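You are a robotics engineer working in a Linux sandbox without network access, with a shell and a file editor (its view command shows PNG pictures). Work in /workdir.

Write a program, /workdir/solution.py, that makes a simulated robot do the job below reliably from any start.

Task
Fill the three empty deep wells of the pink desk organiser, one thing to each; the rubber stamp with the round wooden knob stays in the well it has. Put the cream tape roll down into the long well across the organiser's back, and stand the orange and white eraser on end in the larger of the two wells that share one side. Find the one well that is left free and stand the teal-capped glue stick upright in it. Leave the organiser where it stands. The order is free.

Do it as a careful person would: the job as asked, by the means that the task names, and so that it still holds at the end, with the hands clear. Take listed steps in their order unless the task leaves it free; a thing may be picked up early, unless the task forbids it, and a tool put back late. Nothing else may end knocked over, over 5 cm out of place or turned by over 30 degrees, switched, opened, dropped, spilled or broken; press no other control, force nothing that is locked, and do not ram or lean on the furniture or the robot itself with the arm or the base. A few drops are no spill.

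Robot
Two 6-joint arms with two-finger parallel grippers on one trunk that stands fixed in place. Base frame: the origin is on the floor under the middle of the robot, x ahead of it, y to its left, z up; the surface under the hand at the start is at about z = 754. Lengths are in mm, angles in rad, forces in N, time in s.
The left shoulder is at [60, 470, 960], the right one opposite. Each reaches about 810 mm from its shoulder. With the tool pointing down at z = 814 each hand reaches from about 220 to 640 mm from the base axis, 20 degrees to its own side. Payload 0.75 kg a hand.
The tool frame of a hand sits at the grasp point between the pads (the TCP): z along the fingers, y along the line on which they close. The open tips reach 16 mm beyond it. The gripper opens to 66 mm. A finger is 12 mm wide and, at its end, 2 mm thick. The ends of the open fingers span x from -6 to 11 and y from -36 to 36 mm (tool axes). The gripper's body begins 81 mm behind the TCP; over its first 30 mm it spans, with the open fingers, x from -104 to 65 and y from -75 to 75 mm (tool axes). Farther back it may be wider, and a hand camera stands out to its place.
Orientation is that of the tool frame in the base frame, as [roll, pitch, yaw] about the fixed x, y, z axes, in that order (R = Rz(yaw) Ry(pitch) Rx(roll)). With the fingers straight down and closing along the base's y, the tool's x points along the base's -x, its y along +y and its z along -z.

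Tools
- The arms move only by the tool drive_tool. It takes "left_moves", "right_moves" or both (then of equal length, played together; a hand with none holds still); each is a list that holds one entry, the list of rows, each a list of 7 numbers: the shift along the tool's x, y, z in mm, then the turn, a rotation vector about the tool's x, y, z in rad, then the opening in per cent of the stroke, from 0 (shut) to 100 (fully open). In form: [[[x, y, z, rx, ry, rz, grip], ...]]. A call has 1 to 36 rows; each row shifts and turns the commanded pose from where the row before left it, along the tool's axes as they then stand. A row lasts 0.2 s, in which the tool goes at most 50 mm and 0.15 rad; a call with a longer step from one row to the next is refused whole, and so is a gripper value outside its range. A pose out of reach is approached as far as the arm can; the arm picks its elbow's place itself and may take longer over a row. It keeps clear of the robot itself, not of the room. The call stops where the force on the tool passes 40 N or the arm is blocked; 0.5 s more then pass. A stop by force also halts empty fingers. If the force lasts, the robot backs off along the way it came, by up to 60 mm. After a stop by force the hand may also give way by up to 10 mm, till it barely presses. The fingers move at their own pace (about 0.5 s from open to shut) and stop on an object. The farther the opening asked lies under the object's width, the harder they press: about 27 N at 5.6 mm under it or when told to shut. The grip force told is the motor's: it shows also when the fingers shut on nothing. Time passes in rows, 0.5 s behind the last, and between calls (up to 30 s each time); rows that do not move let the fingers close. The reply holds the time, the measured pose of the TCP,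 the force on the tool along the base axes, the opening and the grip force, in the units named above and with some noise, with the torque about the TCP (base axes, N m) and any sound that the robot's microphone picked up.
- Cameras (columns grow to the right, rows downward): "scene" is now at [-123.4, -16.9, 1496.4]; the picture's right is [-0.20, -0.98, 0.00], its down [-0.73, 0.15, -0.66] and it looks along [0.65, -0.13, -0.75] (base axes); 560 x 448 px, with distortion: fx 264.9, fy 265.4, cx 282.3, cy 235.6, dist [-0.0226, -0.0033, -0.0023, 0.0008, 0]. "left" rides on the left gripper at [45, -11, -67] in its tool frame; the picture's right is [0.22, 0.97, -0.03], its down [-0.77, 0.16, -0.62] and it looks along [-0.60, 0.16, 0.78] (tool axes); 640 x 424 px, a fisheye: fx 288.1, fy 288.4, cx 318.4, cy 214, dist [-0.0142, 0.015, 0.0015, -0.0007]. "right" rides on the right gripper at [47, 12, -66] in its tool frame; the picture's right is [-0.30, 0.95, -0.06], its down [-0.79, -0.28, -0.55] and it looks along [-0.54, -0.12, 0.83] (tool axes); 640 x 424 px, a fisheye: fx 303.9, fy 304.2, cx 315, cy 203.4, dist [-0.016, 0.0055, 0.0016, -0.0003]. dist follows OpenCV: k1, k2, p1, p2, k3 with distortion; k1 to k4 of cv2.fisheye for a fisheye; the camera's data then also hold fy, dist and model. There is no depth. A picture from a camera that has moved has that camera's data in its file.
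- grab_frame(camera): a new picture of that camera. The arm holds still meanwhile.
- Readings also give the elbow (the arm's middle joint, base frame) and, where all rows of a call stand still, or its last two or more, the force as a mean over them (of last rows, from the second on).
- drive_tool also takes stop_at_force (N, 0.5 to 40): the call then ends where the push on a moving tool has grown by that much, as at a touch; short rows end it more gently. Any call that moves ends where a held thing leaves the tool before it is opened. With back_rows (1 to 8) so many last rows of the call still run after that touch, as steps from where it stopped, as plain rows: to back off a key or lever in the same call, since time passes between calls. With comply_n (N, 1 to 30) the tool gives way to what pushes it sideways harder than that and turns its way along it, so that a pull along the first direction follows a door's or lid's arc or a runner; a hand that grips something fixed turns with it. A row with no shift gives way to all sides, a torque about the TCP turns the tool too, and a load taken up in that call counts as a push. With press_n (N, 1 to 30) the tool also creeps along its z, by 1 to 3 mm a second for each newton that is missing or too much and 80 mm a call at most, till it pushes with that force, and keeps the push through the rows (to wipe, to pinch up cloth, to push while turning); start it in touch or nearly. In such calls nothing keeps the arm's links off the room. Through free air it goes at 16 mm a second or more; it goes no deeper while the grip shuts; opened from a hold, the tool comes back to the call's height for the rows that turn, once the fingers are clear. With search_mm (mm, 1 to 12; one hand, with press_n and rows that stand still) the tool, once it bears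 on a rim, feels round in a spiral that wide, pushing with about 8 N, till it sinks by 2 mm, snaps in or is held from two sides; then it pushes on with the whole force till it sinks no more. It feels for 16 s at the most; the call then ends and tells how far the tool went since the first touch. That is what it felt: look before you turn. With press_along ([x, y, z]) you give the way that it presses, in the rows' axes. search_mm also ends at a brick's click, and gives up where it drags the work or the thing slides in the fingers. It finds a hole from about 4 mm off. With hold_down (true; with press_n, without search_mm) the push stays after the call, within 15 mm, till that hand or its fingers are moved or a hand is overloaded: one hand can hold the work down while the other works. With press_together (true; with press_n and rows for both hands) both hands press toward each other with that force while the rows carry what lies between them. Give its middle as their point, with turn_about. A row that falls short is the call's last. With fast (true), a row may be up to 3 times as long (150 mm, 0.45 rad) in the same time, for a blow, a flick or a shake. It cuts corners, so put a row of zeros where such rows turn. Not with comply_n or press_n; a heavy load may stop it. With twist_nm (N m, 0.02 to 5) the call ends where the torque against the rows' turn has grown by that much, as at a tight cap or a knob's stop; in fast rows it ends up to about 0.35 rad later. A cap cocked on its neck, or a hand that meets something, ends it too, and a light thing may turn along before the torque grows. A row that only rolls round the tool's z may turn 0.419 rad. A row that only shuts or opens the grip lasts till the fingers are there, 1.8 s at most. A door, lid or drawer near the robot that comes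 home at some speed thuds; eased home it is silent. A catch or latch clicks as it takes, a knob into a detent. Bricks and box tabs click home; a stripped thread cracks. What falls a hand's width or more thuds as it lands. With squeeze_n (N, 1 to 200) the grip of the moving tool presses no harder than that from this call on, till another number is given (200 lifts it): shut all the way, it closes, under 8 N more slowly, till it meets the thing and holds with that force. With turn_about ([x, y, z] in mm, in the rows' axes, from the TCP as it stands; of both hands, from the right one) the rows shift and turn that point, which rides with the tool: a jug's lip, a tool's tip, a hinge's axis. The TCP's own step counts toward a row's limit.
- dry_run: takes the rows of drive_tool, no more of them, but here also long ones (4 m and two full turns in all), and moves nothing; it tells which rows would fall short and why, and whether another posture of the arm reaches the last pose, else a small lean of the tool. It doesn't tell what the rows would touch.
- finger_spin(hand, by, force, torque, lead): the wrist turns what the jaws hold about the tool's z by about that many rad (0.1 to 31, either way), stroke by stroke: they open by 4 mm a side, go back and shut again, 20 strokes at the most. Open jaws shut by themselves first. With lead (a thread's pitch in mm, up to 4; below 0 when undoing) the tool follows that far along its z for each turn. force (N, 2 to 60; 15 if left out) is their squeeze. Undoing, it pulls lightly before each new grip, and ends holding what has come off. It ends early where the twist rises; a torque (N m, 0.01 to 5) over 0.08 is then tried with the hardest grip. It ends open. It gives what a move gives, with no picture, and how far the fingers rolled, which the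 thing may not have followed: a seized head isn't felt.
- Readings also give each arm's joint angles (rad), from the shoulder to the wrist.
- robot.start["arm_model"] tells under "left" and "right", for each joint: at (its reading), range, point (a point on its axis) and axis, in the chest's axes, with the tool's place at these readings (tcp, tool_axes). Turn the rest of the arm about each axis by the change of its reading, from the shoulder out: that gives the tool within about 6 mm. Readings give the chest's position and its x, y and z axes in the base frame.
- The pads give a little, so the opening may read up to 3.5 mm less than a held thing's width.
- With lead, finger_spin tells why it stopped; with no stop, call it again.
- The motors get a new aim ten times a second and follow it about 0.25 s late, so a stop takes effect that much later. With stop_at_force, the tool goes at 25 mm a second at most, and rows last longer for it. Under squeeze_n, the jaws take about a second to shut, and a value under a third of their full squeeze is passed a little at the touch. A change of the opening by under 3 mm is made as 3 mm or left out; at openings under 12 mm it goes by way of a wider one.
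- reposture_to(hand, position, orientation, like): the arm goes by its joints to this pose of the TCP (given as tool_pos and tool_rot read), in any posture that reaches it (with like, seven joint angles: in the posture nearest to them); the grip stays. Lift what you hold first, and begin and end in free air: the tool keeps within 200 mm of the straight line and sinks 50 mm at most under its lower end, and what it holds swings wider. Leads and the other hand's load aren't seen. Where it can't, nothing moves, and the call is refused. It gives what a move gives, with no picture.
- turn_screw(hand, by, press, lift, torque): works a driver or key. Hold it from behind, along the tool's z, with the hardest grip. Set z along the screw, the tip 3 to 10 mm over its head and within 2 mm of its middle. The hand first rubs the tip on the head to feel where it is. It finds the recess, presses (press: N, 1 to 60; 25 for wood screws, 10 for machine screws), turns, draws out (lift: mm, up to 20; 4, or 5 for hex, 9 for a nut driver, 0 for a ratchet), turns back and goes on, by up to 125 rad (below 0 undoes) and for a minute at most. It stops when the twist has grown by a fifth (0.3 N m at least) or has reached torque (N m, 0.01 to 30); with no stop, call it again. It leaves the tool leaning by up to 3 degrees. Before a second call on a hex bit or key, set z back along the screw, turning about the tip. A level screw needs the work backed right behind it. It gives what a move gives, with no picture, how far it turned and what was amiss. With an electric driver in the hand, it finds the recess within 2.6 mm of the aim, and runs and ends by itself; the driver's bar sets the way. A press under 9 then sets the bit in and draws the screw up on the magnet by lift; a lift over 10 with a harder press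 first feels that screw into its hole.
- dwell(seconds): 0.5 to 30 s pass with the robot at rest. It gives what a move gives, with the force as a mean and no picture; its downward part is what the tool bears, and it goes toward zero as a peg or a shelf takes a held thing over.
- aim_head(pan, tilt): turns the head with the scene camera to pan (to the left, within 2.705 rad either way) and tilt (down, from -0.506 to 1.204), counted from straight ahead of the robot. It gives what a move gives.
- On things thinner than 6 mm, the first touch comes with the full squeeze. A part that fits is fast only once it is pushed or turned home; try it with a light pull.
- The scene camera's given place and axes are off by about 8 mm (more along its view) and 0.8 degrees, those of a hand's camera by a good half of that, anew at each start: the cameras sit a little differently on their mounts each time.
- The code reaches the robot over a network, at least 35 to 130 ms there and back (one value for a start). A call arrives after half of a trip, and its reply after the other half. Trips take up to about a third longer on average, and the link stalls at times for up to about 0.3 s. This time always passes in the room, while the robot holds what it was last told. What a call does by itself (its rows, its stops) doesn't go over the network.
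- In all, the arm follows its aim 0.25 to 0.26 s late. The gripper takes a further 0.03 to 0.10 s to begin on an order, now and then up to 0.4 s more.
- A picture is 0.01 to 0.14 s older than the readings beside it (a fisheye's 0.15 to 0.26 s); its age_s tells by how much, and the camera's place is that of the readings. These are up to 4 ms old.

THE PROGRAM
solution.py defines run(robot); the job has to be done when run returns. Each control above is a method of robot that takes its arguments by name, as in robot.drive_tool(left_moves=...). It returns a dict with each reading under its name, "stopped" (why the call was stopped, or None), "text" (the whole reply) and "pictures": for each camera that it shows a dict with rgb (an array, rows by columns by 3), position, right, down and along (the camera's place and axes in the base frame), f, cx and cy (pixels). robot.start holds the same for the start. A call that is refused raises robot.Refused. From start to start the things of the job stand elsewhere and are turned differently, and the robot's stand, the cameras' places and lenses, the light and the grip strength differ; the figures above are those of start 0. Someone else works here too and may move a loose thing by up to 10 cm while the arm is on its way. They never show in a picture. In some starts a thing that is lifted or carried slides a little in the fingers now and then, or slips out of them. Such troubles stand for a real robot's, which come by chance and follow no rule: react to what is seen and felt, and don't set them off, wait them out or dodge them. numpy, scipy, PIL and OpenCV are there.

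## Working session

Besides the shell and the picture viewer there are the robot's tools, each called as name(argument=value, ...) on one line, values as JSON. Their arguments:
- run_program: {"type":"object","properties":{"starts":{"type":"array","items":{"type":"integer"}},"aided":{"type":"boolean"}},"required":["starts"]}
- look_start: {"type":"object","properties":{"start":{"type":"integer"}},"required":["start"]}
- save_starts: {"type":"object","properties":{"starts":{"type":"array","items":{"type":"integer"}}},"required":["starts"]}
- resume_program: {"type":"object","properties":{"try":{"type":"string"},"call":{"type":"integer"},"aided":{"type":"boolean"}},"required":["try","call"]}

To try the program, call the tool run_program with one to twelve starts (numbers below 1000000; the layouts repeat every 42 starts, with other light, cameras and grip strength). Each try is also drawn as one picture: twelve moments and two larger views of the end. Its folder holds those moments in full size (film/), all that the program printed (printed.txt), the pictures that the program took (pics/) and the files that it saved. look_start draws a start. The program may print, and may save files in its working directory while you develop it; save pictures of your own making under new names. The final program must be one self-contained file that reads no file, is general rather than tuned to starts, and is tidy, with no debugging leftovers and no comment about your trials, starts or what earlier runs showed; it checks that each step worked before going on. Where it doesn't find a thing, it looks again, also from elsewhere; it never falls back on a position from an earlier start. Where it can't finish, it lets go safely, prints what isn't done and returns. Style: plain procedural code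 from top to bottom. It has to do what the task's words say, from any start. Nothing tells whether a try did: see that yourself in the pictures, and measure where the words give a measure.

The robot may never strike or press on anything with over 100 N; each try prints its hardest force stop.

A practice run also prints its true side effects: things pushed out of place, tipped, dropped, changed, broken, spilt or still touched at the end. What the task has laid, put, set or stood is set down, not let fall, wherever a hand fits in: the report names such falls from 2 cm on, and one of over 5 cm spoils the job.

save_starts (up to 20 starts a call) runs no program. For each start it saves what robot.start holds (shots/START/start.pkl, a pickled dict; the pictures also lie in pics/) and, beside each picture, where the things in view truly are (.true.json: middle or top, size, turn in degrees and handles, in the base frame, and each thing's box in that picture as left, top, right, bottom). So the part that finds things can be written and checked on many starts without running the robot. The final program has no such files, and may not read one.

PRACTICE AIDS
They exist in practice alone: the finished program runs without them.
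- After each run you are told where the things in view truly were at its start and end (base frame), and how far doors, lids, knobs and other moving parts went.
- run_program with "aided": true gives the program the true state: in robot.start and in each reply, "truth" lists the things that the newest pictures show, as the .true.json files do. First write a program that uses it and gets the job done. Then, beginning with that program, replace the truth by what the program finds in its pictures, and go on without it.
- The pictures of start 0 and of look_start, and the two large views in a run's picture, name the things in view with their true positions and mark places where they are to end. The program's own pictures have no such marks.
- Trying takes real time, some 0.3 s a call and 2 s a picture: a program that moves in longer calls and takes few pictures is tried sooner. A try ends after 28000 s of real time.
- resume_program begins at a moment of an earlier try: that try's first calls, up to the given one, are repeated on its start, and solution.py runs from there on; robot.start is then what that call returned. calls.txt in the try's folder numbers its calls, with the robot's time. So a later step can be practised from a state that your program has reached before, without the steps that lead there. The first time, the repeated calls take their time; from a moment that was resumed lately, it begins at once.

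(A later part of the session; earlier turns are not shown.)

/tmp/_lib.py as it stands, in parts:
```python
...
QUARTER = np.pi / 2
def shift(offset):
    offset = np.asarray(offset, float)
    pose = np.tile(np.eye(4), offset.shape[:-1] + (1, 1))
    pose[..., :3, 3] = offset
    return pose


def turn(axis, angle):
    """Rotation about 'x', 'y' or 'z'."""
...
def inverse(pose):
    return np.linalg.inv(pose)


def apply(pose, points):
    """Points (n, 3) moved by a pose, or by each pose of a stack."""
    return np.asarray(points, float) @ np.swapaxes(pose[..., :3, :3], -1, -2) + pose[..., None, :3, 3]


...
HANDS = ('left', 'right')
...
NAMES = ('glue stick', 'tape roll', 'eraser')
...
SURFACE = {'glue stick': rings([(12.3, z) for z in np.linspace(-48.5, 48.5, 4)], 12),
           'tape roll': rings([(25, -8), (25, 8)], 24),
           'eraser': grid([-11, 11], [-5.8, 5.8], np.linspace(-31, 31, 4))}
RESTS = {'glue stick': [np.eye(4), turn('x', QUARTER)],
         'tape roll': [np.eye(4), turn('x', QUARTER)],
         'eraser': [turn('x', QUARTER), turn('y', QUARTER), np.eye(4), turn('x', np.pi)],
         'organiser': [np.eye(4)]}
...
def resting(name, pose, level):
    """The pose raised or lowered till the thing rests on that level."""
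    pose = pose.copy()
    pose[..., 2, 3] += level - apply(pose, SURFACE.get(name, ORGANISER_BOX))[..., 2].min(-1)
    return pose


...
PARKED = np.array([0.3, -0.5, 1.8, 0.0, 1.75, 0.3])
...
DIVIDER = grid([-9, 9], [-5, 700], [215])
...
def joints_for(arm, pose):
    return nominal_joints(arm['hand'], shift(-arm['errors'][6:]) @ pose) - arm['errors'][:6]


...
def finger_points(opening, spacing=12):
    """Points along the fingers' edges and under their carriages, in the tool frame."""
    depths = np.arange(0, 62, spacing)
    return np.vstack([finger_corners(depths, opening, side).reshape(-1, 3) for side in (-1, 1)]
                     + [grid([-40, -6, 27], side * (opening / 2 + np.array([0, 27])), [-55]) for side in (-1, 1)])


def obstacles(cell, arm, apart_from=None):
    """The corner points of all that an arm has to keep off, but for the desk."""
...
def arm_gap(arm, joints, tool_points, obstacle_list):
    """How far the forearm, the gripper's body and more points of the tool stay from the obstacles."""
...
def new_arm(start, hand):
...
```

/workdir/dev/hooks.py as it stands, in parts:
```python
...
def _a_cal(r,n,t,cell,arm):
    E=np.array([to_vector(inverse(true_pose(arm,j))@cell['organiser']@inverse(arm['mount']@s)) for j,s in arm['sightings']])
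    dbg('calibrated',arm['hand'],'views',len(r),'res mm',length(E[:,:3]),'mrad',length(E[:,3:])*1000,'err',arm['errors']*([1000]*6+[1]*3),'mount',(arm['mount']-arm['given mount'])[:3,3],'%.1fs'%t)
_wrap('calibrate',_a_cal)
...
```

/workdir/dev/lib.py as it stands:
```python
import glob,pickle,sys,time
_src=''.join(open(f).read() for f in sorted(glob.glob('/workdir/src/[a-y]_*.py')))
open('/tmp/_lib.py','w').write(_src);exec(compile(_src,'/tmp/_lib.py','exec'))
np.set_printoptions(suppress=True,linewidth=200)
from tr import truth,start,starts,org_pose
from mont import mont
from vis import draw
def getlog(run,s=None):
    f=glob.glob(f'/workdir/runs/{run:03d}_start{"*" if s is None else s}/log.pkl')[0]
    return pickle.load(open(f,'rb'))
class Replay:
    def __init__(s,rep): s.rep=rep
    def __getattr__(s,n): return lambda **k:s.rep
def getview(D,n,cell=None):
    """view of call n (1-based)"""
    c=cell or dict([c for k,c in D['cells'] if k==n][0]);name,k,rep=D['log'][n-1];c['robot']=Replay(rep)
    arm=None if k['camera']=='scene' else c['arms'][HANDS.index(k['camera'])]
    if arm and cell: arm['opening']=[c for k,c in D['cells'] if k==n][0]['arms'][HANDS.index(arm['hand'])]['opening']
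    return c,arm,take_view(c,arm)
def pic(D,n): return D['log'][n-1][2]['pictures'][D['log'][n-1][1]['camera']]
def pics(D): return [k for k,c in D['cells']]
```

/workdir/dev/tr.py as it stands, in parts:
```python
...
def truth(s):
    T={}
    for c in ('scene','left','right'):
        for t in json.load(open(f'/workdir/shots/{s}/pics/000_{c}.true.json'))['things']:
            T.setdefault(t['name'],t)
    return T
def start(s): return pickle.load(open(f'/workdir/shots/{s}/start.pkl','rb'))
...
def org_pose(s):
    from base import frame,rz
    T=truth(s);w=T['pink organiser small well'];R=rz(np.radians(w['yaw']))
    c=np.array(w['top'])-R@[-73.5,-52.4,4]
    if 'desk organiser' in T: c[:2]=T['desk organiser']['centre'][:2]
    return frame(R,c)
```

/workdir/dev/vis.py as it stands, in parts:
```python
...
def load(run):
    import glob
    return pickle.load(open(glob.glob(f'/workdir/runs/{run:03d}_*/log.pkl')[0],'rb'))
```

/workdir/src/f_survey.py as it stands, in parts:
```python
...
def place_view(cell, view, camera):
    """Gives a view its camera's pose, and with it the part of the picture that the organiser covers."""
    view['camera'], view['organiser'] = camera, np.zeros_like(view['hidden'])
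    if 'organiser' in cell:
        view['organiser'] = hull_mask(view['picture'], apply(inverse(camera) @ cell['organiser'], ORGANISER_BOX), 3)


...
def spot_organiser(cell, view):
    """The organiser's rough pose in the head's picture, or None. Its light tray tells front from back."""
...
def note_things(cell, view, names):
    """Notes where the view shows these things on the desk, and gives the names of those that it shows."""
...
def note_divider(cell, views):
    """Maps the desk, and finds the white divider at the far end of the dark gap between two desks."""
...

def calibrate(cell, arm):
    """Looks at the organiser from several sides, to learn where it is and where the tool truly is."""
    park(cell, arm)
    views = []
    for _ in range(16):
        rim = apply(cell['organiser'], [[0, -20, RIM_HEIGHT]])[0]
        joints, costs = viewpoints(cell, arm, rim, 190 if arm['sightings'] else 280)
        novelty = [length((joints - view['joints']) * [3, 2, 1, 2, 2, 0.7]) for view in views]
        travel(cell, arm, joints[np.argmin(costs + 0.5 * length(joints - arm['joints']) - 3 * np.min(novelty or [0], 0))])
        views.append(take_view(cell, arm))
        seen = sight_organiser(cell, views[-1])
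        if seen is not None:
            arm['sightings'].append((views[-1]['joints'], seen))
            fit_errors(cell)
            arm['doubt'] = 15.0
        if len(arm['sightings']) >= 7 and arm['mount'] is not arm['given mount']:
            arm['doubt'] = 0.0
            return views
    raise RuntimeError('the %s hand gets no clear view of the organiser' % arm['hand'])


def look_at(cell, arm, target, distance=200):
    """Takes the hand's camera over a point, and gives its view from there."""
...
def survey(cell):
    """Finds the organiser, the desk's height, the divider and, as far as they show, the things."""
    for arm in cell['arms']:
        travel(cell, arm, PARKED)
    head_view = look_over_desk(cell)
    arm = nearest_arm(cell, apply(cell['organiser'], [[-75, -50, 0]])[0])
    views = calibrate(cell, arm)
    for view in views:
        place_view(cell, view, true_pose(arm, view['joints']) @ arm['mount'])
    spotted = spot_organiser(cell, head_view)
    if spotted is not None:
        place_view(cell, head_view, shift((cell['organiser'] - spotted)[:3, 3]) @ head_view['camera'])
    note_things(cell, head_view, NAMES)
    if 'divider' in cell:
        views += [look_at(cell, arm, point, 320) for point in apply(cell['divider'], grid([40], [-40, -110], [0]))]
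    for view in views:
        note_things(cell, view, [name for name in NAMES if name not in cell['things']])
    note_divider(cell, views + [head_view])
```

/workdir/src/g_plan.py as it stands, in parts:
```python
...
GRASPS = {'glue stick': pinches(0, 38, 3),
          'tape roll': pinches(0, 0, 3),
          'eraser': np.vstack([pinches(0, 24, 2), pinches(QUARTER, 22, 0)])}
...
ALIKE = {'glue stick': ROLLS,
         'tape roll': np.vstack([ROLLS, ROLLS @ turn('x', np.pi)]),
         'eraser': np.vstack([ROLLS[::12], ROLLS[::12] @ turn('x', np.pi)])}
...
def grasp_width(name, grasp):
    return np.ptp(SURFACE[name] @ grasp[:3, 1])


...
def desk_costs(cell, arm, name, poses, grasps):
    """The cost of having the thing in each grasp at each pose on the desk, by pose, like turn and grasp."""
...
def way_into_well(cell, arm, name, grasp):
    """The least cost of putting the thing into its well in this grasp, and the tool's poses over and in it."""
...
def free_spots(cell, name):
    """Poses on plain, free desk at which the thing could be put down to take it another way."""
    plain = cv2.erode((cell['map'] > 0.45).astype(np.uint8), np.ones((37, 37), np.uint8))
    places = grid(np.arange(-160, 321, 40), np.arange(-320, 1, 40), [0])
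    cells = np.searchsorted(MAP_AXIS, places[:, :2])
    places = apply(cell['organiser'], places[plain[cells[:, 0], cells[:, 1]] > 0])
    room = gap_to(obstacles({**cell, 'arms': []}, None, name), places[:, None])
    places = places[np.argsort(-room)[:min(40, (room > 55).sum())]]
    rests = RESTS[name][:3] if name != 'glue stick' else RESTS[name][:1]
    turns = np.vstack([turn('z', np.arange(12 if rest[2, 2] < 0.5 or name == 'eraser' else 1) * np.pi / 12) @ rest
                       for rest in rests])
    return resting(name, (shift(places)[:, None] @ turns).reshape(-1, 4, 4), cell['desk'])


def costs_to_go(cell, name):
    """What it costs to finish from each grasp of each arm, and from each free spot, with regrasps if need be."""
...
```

View /workdir/dev/m1.png

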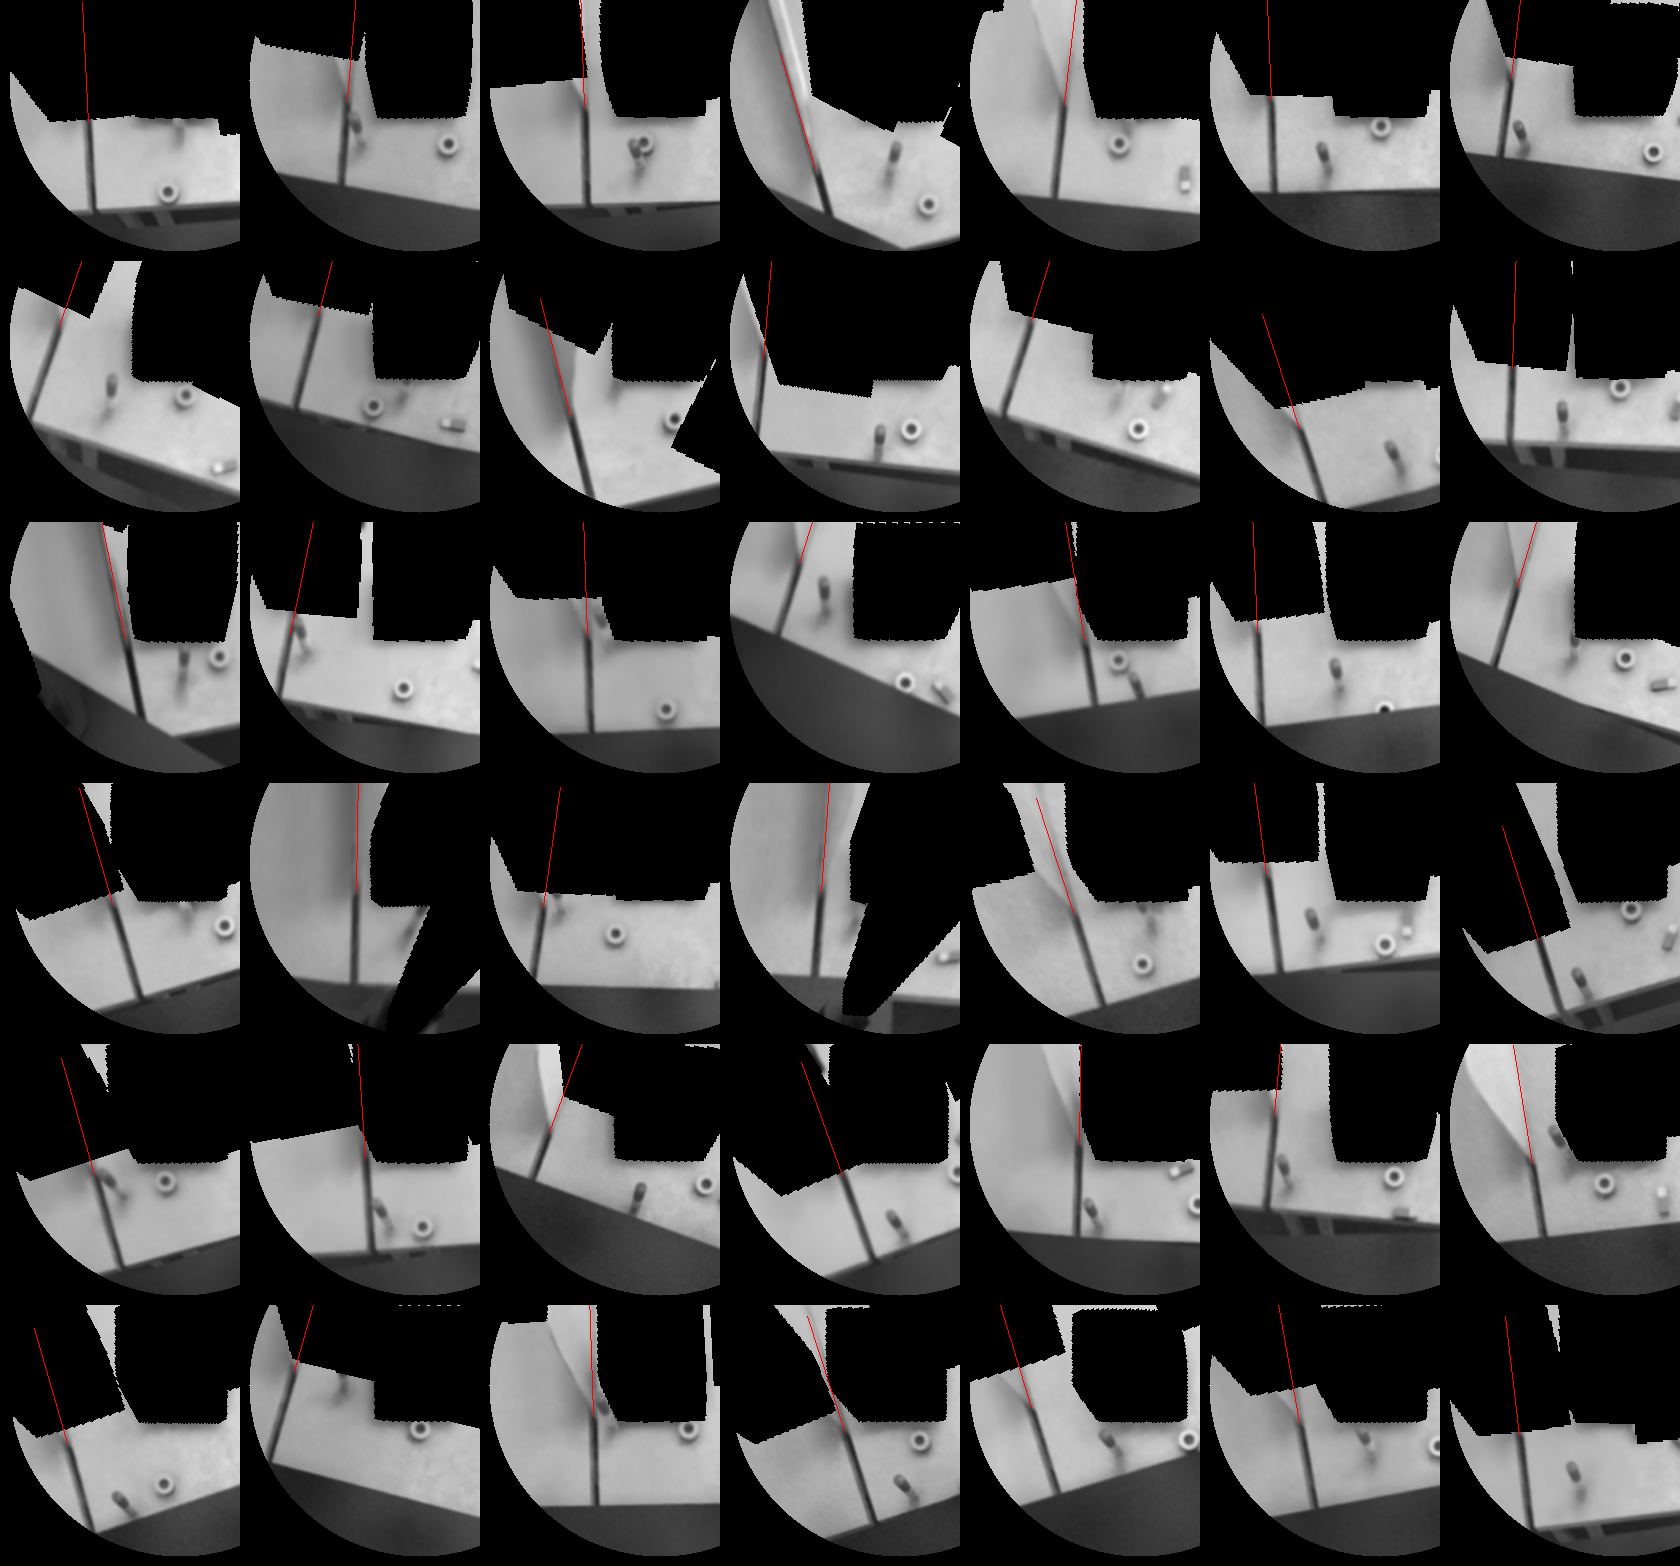

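```bash
cd /workdir && cat >> src/g_plan.py <<'E'
def choose_take(cell, name):
    """The arm that should take the thing as it lies, the like turn of the thing, and the grasp."""
    costs = np.array([desk_costs(cell, arm, name, cell['things'][name][None], GRASPS[name])[0] + arm['doubt'] / 10
                      for arm in cell['arms']]) + costs_to_go(cell, name)[0][:, None]
    if not np.isfinite(costs.min()):
        raise RuntimeError('no hand can bring the %s to its well' % name)
    arm, like, grasp = np.unravel_index(costs.argmin(), costs.shape)
    return cell['arms'][arm], ALIKE[name][like], GRASPS[name][grasp]


def choose_spot(cell, arm):
    """The cost of going on by way of the desk, and the pose in which to put the held thing down."""
    name = arm['holds']
    _, spots, from_spot = costs_to_go(cell, name)
    costs = desk_costs(cell, arm, name, spots, inverse(arm['held at'])[None])[..., 0] + from_spot[:, None]
    spot, like = np.unravel_index(costs.argmin(), costs.shape)
    return costs.min(), spots[spot] @ ALIKE[name][like]


E
python3 - <<'E'
s=open('src/g_plan.py').read()
s=s.replace("    places = places[np.argsort(-room)[:min(40, (room > 55).sum())]]\n","    places = np.vstack([places[room > 55][::1 + (room > 55).sum() // 45], cell['things'][name][:3, 3]])\n")
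open('src/g_plan.py','w').write(s)
s=open('src/f_survey.py').read()
a=s.index("    views = calibrate(cell, arm)\n    for view")
s=s[:a]+'''    calibrate(cell, arm)
    spotted = spot_organiser(cell, head_view)
    if spotted is not None:
        place_view(cell, head_view, shift((cell['organiser'] - spotted)[:3, 3]) @ head_view['camera'])
    views = [head_view]
    note_divider(cell, views)
    if 'divider' in cell:
        views += [look_at(cell, arm, point, 320) for point in apply(cell['divider'], [[40, -60, 0], [60, -120, 0]])]
        note_divider(cell, views)
    for view in views:
        note_things(cell, view, NAMES)


'''
s=s.replace("            arm['doubt'] = 0.0\n            return views","            arm['doubt'] = 0.0\n            return")
open('src/f_survey.py','w').write(s)
E
sed -i "s/'views',len(r),/'calls',n,/" dev/hooks.py
cd dev && cat > plan.py <<'E'
from lib import *
DIV=pickle.load(open('div.pkl','rb'))
def mkcell(s):
    d=start(s);O=org_pose(s);T=truth(s)
    cell={'desk':O[2,3],'things':{},'organiser':O,'arms':[new_arm(d,h) for h in HANDS],'divider':DIV[s][0],'map':DIV[s][1],'well costs':{}}
    for a in cell['arms']: a['joints']=PARKED;a['doubt']=0
    for n in NAMES: cell['things'][n]=resting(n,shift(T[n]['centre'])@turn('z',(np.radians(T[n]['yaw'])+QUARTER)*(n=='eraser'))@RESTS[n][0],O[2,3])
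    return cell
lean=lambda T:int(round(np.degrees(np.arccos(np.clip(-T[2,2],-1,1)))*(1 if T[2,0]>0 else -1)))
def one(s):
    cell=mkcell(s);out=f'{s:2d}';t0=time.time()
    for n in NAMES:
        out+=f' | {n[0].upper()}'
        try:
          for k in range(4):
            arm,like,g=choose_take(cell,n);tool=cell['things'][n]@like@g
            gap=arm_gap(arm,joints_for(arm,tool),finger_points(min(66,grasp_width(n,g)+20)),obstacles(cell,arm,n))
            out+=f" {arm['hand'][0]}{lean(tool)}"+(f'(gap{gap:.0f})' if gap<20 else '')
            arm['holds']=n;arm['held at']=inverse(like@g)
            c,e,t=way_into_well(cell,arm,n,g);c2,spot=choose_spot(cell,arm);arm['holds']=None
            if c<=c2:
                P=t@inverse(g);q=joints_for(arm,t);gap=arm_gap(arm,q,finger_points(30),[apply(cell['divider'],DIVIDER)])
                out+=f">W{lean(t)} drop {apply(P,SURFACE[n])[:,2].min()-cell['desk']-4:.0f} c{c:.0f} q{joints_for(arm,e)[2]:.2f}"+(f'(gap{gap:.0f})' if gap<20 else '');break
            out+=f">D{lean(spot@like@g)}";cell['things'][n]=spot
        except RuntimeError as e: out+=' FAIL'
        del cell['things'][n]
    return out+f'  {time.time()-t0:.0f}s'
if __name__=='__main__':
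    from multiprocessing import Pool
    for r in Pool(2).imap(one,[int(a) for a in sys.argv[1:]] or range(42)): print(r,flush=True)
E
OMP_NUM_THREADS=1 OPENBLAS_NUM_THREADS=1 timeout 570 python3 plan.py
```

```text
 0 | G l-10>W-10 drop 1 c2 q0.82 | T l35>D-55 l0>W-29 drop 48 c186 q0.54 | E r0>D0 l-40>D50 l-15>W-15 drop 16 c30 q0.63  13s
 1 | G l0>W0 drop 0 c1 q1.45 | T l35>D-55 l10>W-2 drop 20 c20 q0.93 | E r30>D-60 l0>W0 drop 6 c9 q1.29  12s
 2 | G l-10>W-10 drop 1 c3 q0.73 | T r35>D-55 r0>W-29 drop 50 c232 q0.56 | E r30>D-60 l-20>W-20 drop 17 c32 q0.73  11s
 3 | G l-5>W-5 drop 0 c0 q0.95 | T l35>D-55 l0>W-18 drop 35 c70 q0.57 | E r-40>D50 l0>W0 drop 6 c12 q0.67  9s
 4 | G l10>W10 drop 0 c1 q0.94 | T l35>D-55 l10>W10 drop 21 c33 q0.62 | E l0>D0 l-40>D50 l0>W0 drop 6 c9 q0.95  14s
 5 | G l-5>W-5 drop 0 c1 q0.87 | T l35>D-55 l10>W-19 drop 40 c88 q0.61 | E l35>D-55 l-10>W-10 drop 8 c16 q0.72  8s
 6 | G l0>W0 drop 0 c0 q0.99 | T r35>D-55 r20>W15 drop 30 c55 q0.60 | E r-45>D45 l0>W0 drop 6 c10 q0.85  10s
 7 | G l-10>W-10 drop 1 c3 q0.79 | T l35>D-55 l20>W25 drop 42 c107 q0.64 | E l30>D-60 l-10>W-10 drop 8 c16 q0.71  9s
 8 | G l0>W0 drop 0 c0 q1.11 | T l-45(gap10)>D45 l10(gap18)>W10 drop 21 c32 q0.63 | E r0(gap16)>D0 r-45>D45 l0>W0 drop 6 c9 q1.02  11s
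 9 | G l-25>W-25 drop 3 c8 q0.71 | T l-40>W31 drop 55 c306 q0.61 | E r30>D-60 l-25>W-25 drop 14 c28 q0.71  7s
10 | G l-30>W-30 drop 5 c10 q0.70 | T r35>D-55 r0>W-28 drop 50 c218 q0.59 | E r30>D-60 l-30>W-30 drop 19 c42 q0.59  9s
11 | G l-10>W-10 drop 1 c2 q0.84 | T l35>D-55 l10>W-19 drop 40 c90 q0.57 | E l35>D-55 l-10>W-10 drop 8 c16 q0.74  10s
12 | G l-15>W-15 drop 1 c5 q0.69 | T l-45>W33 drop 59 c369 q0.54 | E r-40>D50 l-25>W-25 drop 19 c37 q0.67  9s
13 | G l-15>W-15 drop 1 c4 q0.76 | T l-45>W27 drop 51 c247 q0.52 | E r-40>D50 l-25>W-25 drop 14 c28 q0.75  7s
14 | G l30>W30 drop 10 c18 q1.33(gap18) | T l35>D-55 l10>W-2 drop 20 c20 q1.27 | E l-35>D55 l5>W5 drop 7 c22 q1.63(gap6)  7s
15 | G l-25(gap17)>W-25 drop 3 c9 q0.68 | T r35>D-55 r20>W26 drop 46 c160 q0.52 | E r30>D-60 l-30>W-30 drop 19 c38 q0.67  10s
16 | G l20(gap11)>W20 drop 3 c6 q1.32 | T l35>D-55 l15>W20 drop 37 c80 q0.57 | E r35>D-55 l-5>W-5 drop 7 c15 q0.62  12s
17 | G l0>W0 drop 0 c0 q1.59 | T r35(gap14)>D-55 l20>W-4 drop 22 c27 q1.05 | E l-30(gap16)>D-30 r-40>D50 l0>W0 drop 6 c9 q1.58  10s
18 | G l25>W25 drop 11 c19 q1.31 | T r35(gap10)>D-55 l5(gap9)>W-7 drop 20 c25 q0.68 | E r30(gap11)>D-60 l5>W5 drop 7 c22 q0.97(gap7)  7s
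19 | G l-15>W-15 drop 1 c4 q0.74 | T r-45>D45 r0>W-12 drop 28 c48 q0.60 | E r35>D-55 l-25>W-25 drop 19 c36 q0.72  10s
20 | G l0>W0 drop 0 c0 q1.37 | T l35>D-55 l10>W-2 drop 20 c20 q0.97 | E r-40>D50 l0>W0 drop 6 c9 q1.29  7s
21 | G l-5>W-5 drop 0 c4 q0.78(gap17) | T l35>D-55 l25>W25 drop 47 c172 q0.60 | E r-40>D50 l-15>W-15 drop 16 c28 q0.81  8s
22 | G l30>W30 drop 8 c13 q1.83 | T l35>D-55 l10>W-2 drop 20 c23 q0.69 | E l30>D-60 l5>W5 drop 7 c14 q1.08(gap17)  5s
23 | G l35>W35 drop 9 c15 q1.13 | T r35>D-55 r10>W-19 drop 40 c90 q0.57 | E FAIL  9s
24 | G l0>W0 drop 0 c0 q1.57 | T l35>D-55 l10>W-2 drop 20 c20 q1.04 | E l-40>D50 l0>W0 drop 6 c9 q1.41  7s
25 | G l-5>W-5 drop 0 c1 q1.03 | T l35>D-55 l20>W20 drop 38 c77 q0.65 | E r-35>D55 l-10>W-10 drop 8 c18 q0.62  8s
26 | G l0>W0 drop 0 c0 q0.96 | T l35>D-55 l0>W-18 drop 35 c66 q0.64 | E r0>D0 l35>D-55 l0>W0 drop 6 c11 q0.72  11s
27 | G l-40>W-40 drop 9 c18 q0.69 | T r35>D-55 r0>W-18 drop 39 c82 q0.55 | E r-35>D55 r-40>W-40 drop 30 c62 q0.63  10s
28 | G l-10>W-10 drop 1 c1 q0.92 | T l35>D-55 l0>W-29 drop 48 c183 q0.60 | E r-35>D55 l-15>W-15 drop 16 c28 q0.74  10s
29 | G l30>W30 drop 10 c18 q1.21(gap20) | T l35>D-55 l25>W25 drop 47 c175 q0.64(gap8) | E r-40>D50 l-35>W-35 drop 30 c65 q0.65(gap13)  11s
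30 | G l0>W0 drop 0 c0 q1.17 | T r-45(gap15)>D45 l5(gap14)>W5 drop 20 c23 q0.76 | E r-35(gap11)>D55 l0>W0 drop 6 c9 q1.15  8s
31 | G l10>W10 drop 4 c17 q0.74(gap8) | T r35>D-55 r20>W25 drop 42 c107 q0.64 | E r35>D-55 l-20>W-20 drop 17 c40 q0.76(gap8)  10s
32 | G l10>W10 drop 4 c7 q1.53(gap20) | T r35>D-55 l10>W-2 drop 20 c21 q0.87 | E r-40(gap17)>D50 l5>W5 drop 7 c19 q1.19(gap10)  11s
33 | G l-10>W-10 drop 1 c4 q0.66 | T r35(gap18)>D-55 r10>W16 drop 34 c65 q0.62 | E l30(gap10)>D-60 l-20>W-20 drop 12 c28 q0.60  11s
34 | G l5>W5 drop 0 c1 q1.53 | T l-45(gap20)>D45 l10>W-2 drop 20 c21 q0.89 | E l0>D0 l-40>D50 l0>W0 drop 6 c9 q1.27  12s
35 | G l-10>W-10 drop 1 c2 q0.80 | T r35>D-55 r0>W-18 drop 35 c69 q0.57 | E r0>D0 l30>D-60 l-20>W-20 drop 17 c31 q0.80  12s
36 | G l-5>W-5 drop 0 c1 q0.89 | T l-45>D45 l0>W-18 drop 35 c71 q0.54 | E r30>D-60 l0>W0 drop 6 c12 q0.65  9s
37 | G l20(gap18)>W20 drop 1 c10 q0.82(gap10) | T l35>D-55 l5>W5 drop 20 c25 q0.67 | E l30(gap9)>D-60 l0>W0 drop 6 c10 q1.07(gap20)  14s
38 | G l30>W30 drop 12 c21 q1.12(gap19) | T l-45>D45 l25>W25 drop 45 c156 q0.57 | E r-40(gap15)>D50 l-20>W-20 drop 20 c47 q0.92(gap8)  11s
39 | G l0>W0 drop 0 c0 q1.37 | T l-15(gap8)>D-15 l35>D-55 l10>W-2 drop 20 c21 q0.81 | E r0(gap18)>D0 l-35>D55 l0>W0 drop 6 c9 q1.22  7s
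40 | G l0>W0 drop 0 c0 q1.21 | T r-45>D45 l5>W-7 drop 20 c30 q0.57 | E l-35>D55 l0>W0 drop 6 c9 q0.98  10s
41 | G l-25>W-25 drop 3 c9 q0.68 | T r35>D-55 r40>W33 drop 57 c329 q0.57 | E r-10>D-10 r35>D-55 l-35>W-35 drop 24 c45 q0.71  12s
```

```bash
cd /workdir && ls && cat build.sh && wc -l src/*.py dev/*.py && cat src/a_geom.py src/b_shapes.py
```

```text
__pycache__
build.sh
dev
pics
runs
shots
solution.py
src
start0
#!/bin/bash
cd /workdir; cat src/*.py > solution.py
if [ "$1" = dev ]; then cat dev/hooks.py >> solution.py; fi
python3 -m py_compile solution.py && wc -l solution.py
  132 src/a_geom.py
   73 src/b_shapes.py
  359 src/c_vision.py
  111 src/d_clear.py
  125 src/e_motion.py
  237 src/f_survey.py
  141 src/g_plan.py
   15 src/z_run.py
   39 dev/base.py
   27 dev/calfit.py
   19 dev/e1.py
   17 dev/e2.py
   29 dev/e3.py
   42 dev/explib.py
   16 dev/fake.py
   63 dev/fingfit.py
   58 dev/hooks.py
   21 dev/lib.py
   12 dev/mont.py
   13 dev/o1.py
   48 dev/org2.py
   61 dev/orgfit.py
   30 dev/plan.py
    7 dev/reach.py
   16 dev/t.py
   20 dev/t2.py
   30 dev/tr.py
   42 dev/vis.py
 1803 total
"""Puts the tape roll, the eraser and the glue stick into their wells of the desk organiser.

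Lengths are in mm and angles in rad. A pose is a 4 x 4 matrix; most helpers take stacks of them.
"""
import itertools

import cv2
import numpy as np
from scipy.ndimage import gaussian_filter, map_coordinates
from scipy.optimize import least_squares
from scipy.spatial.transform import Rotation

# ------------------------------------------------------------------ poses

QUARTER = np.pi / 2


def shift(offset):
    offset = np.asarray(offset, float)
    pose = np.tile(np.eye(4), offset.shape[:-1] + (1, 1))
    pose[..., :3, 3] = offset
    return pose


def turn(axis, angle):
    """Rotation about 'x', 'y' or 'z'."""
    i, j = {'x': (1, 2), 'y': (2, 0), 'z': (0, 1)}[axis]
    pose = np.tile(np.eye(4), np.shape(angle) + (1, 1))
    pose[..., i, i] = pose[..., j, j] = np.cos(angle)
    pose[..., j, i] = np.sin(angle)
    pose[..., i, j] = -np.sin(angle)
    return pose


def inverse(pose):
    return np.linalg.inv(pose)


def apply(pose, points):
    """Points (n, 3) moved by a pose, or by each pose of a stack."""
    return np.asarray(points, float) @ np.swapaxes(pose[..., :3, :3], -1, -2) + pose[..., None, :3, 3]


def from_vector(vector):
    pose = shift(vector[:3])
    pose[:3, :3] = Rotation.from_rotvec(vector[3:6]).as_matrix()
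    return pose


def to_vector(pose):
    return np.concatenate([pose[..., :3, 3], Rotation.from_matrix(pose[..., :3, :3]).as_rotvec()], -1)


def about(point, pose):
    """The same motion, with its rotation taken about the given point."""
    return shift(point) @ pose @ shift(-np.asarray(point, float))


def slid(pose, motion):
    """The pose slid by x and y and turned about the vertical."""
    return shift([*motion[:2], 0]) @ about(pose[:3, 3], turn('z', motion[2])) @ pose


def length(vectors):
    return np.linalg.norm(vectors, axis=-1)


def unit(vectors):
    return vectors / np.maximum(length(vectors), 1e-9)[..., None]


def grid(*axes):
    """Every combination of the given values, one to a row."""
    return np.stack(np.meshgrid(*axes, indexing='ij'), -1).reshape(-1, len(axes)).astype(float)


def rings(levels, count):
    """Points on circles round the z axis, given as (radius, z)."""
    angle = np.arange(count) * 2 * np.pi / count
    return np.vstack([np.c_[r * np.cos(angle), r * np.sin(angle), np.full(count, z)] for r, z in levels])


# ------------------------------------------------------------------ the arms' geometry

HANDS = ('left', 'right')
MIRROR = {'left': -1.0, 'right': 1.0}
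SHOULDER = {'left': np.array([60.0, 470.0, 960.0]), 'right': np.array([60.0, -470.0, 960.0])}
UPPER_ARM, UPPER_ARM_BEND, FOREARM, WRIST_TO_TCP = 305.85, 0.196, 300.0, 199.74
TIP_Z, TIP_X, STROKE = 16.0, 3.35, 66.0


def forearm_pose(hand, joints):
    """The forearm's frame at the wrist centre, x along the forearm."""
    q = np.moveaxis(np.asarray(joints, float), -1, 0)
    return (shift(SHOULDER[hand]) @ turn('z', MIRROR[hand] * q[0]) @ turn('y', q[1] + UPPER_ARM_BEND)
            @ shift([0, 0, UPPER_ARM]) @ turn('y', q[2] - UPPER_ARM_BEND - QUARTER) @ shift([FOREARM, 0, 0]))


def nominal_pose(hand, joints):
    """The tool pose that the robot reads at these joint angles."""
    q = np.moveaxis(np.asarray(joints, float), -1, 0)
    return (forearm_pose(hand, joints) @ turn('x', MIRROR[hand] * q[3]) @ turn('y', q[4])
            @ turn('x', MIRROR[hand] * q[5]) @ shift([WRIST_TO_TCP, 0, 0]) @ turn('y', QUARTER))


def nominal_joints(hand, pose):
    """Joint angles for a read pose; the elbow comes out straight where it is out of reach."""
    x, y, z = np.moveaxis(pose[..., :3, 3] - pose[..., :3, 2] * WRIST_TO_TCP - SHOULDER[hand], -1, 0)
    cosine = (x * x + y * y + z * z - UPPER_ARM ** 2 - FOREARM ** 2) / (2 * UPPER_ARM * FOREARM)
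    bend = np.arccos(np.clip(cosine, -1, 1))
    heading = np.arctan2(y, x)
    lift = np.arctan2(np.hypot(x, y), z) - np.arctan2(FOREARM * np.sin(bend), UPPER_ARM + FOREARM * np.cos(bend))
    wrist = turn('y', QUARTER - lift - bend) @ turn('z', -heading) @ pose @ turn('y', -QUARTER)
    side = MIRROR[hand]
    return np.stack([side * heading, lift - UPPER_ARM_BEND, bend + UPPER_ARM_BEND,
                     side * np.arctan2(wrist[..., 1, 0], -wrist[..., 2, 0]),
                     np.arccos(np.clip(wrist[..., 0, 0], -1, 1)),
                     side * np.arctan2(wrist[..., 0, 1], wrist[..., 0, 2])], -1)


def finger_corners(depth, opening, side):
    """The four corners of one finger's section at each depth behind its tip, in the tool frame.

    They come in the order: -x inner, -x outer, +x inner, +x outer.
    """
    depth = np.asarray(depth, float)
    across = (np.interp(depth, [0, 70, 90], [-1.55, -26.2, -27]),
              np.interp(depth, [0, 49, 60, 90], [8.25, 18.3, 27, 27]))
    outward = (0.096 * depth, np.interp(depth, [0, 55, 62], [2.05, 25.4, 26.5]))
    return np.array([np.c_[x, side * (opening / 2 + y), TIP_Z - depth] for x in across for y in outward])


# ------------------------------------------------------------------ the things' shapes

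# The organiser's frame stands on the desk under its middle: x to its right, y to its back.
RIM_HEIGHT, TRAY_WALL_HEIGHT, WELL_FLOOR = 100.0, 92.0, 4.0
CORNER_CENTRE, CORNER_RADIUS = np.array([85.5, 59.5]), 12.0
ORGANISER_BOX = grid([-100, 100], [-74, 74], [0, RIM_HEIGHT])
WELL = {'glue stick': np.array([[-97.5, -71.0], [-49.4, -34.2]]),
        'eraser': np.array([[-97.5, -31.7], [-49.4, 21.9]]),
        'tape roll': np.array([[-97.5, 24.4], [97.5, 71.5]])}

# A thing's frame is at its middle: z along the roll's axis, toward the cap, toward the white end.
NAMES = ('glue stick', 'tape roll', 'eraser')
HALF = {'glue stick': np.array([12.3, 12.3, 48.5]),
        'tape roll': np.array([25.0, 25.0, 8.0]),
        'eraser': np.array([11.0, 5.8, 31.0])}
SURFACE = {'glue stick': rings([(12.3, z) for z in np.linspace(-48.5, 48.5, 4)], 12),
           'tape roll': rings([(25, -8), (25, 8)], 24),
           'eraser': grid([-11, 11], [-5.8, 5.8], np.linspace(-31, 31, 4))}
RESTS = {'glue stick': [np.eye(4), turn('x', QUARTER)],
         'tape roll': [np.eye(4), turn('x', QUARTER)],
         'eraser': [turn('x', QUARTER), turn('y', QUARTER), np.eye(4), turn('x', np.pi)],
         'organiser': [np.eye(4)]}

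# What is coloured on each thing, as convex pieces. A flat piece has the way that it faces.
SOLID = (0, 0, 0)
COLOURED = {'glue stick': [(rings([(12.1, 12), (12.3, 47), (11, 48.5)], 32), SOLID)],
            'tape roll': [(rings([(25, -8), (25, 8)], 48), SOLID)]
            + [(rings([(25, 8 * s)], 48), (0, 0, s)) for s in (-1, 1)],
            'eraser': [(grid([11 * s], [-5.8, 5.8], [-29.5, 8.1]), (s, 0, 0)) for s in (-1, 1)]
            + [(grid([-11, 11], [5.8 * s], [-29.5, 8.1]), (0, s, 0)) for s in (-1, 1)],
            'organiser': [(np.vstack([rings([(14.4, 0), (14.4, RIM_HEIGHT)], 8) + corner * [*CORNER_CENTRE, 0]
                                      for corner in grid([-1, 1], [-1, 1], [0])]), SOLID)]}
COLOURED_POINTS = {name: np.vstack([points for points, _ in pieces]) for name, pieces in COLOURED.items()}


def rim_lines():
    """Points along the middle of the organiser's rims, and the rims' directions there."""
    side, back, inner, cross, split, radius = 98.75, 72.8, 48.2, 23.15, -32.95, 13.2
    lines = [([radius - side, back], [side - radius, back], RIM_HEIGHT),
             ([-inner, split], [-side, split], RIM_HEIGHT),
             ([5 - inner, cross], [inner - 5, cross], TRAY_WALL_HEIGHT)]
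    for s in (-1, 1):
        lines += [([s * side, radius - back], [s * side, back - radius], RIM_HEIGHT),
                  ([s * inner, -back], [s * inner, cross], RIM_HEIGHT),
                  ([s * inner, cross], [s * side, cross], RIM_HEIGHT),
                  ([s * inner, -back], [s * (side - radius), -back], RIM_HEIGHT)]
    points, directions = [], []
    for first, last, height in lines:
        first, last = np.r_[first, height], np.r_[last, height]
        along, count = unit(last - first), int(length(last - first) / 4.5)
        points.append(np.linspace(first + 4 * along, last - 4 * along, count))
        directions.append(np.tile(along, (count, 1)))
    return np.vstack(points), np.vstack(directions)


RIM, RIM_DIRECTION = rim_lines()


def resting(name, pose, level):
    """The pose raised or lowered till the thing rests on that level."""
    pose = pose.copy()
    pose[..., 2, 3] += level - apply(pose, SURFACE.get(name, ORGANISER_BOX))[..., 2].min(-1)
    return pose


def wall_gap(name, x, y):
    """How far points (organiser's frame) are inside the walls of this thing's well."""
    (left, front), (right, back) = WELL[name]
    corner = np.hypot(np.maximum(np.abs(x) - CORNER_CENTRE[0], 0), np.maximum(np.abs(y) - CORNER_CENTRE[1], 0))
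    straight = np.minimum(np.minimum(x - left, right - x), np.minimum(y - front, back - y))
    return np.where(corner > 0, np.minimum(straight, CORNER_RADIUS - corner), straight)
```

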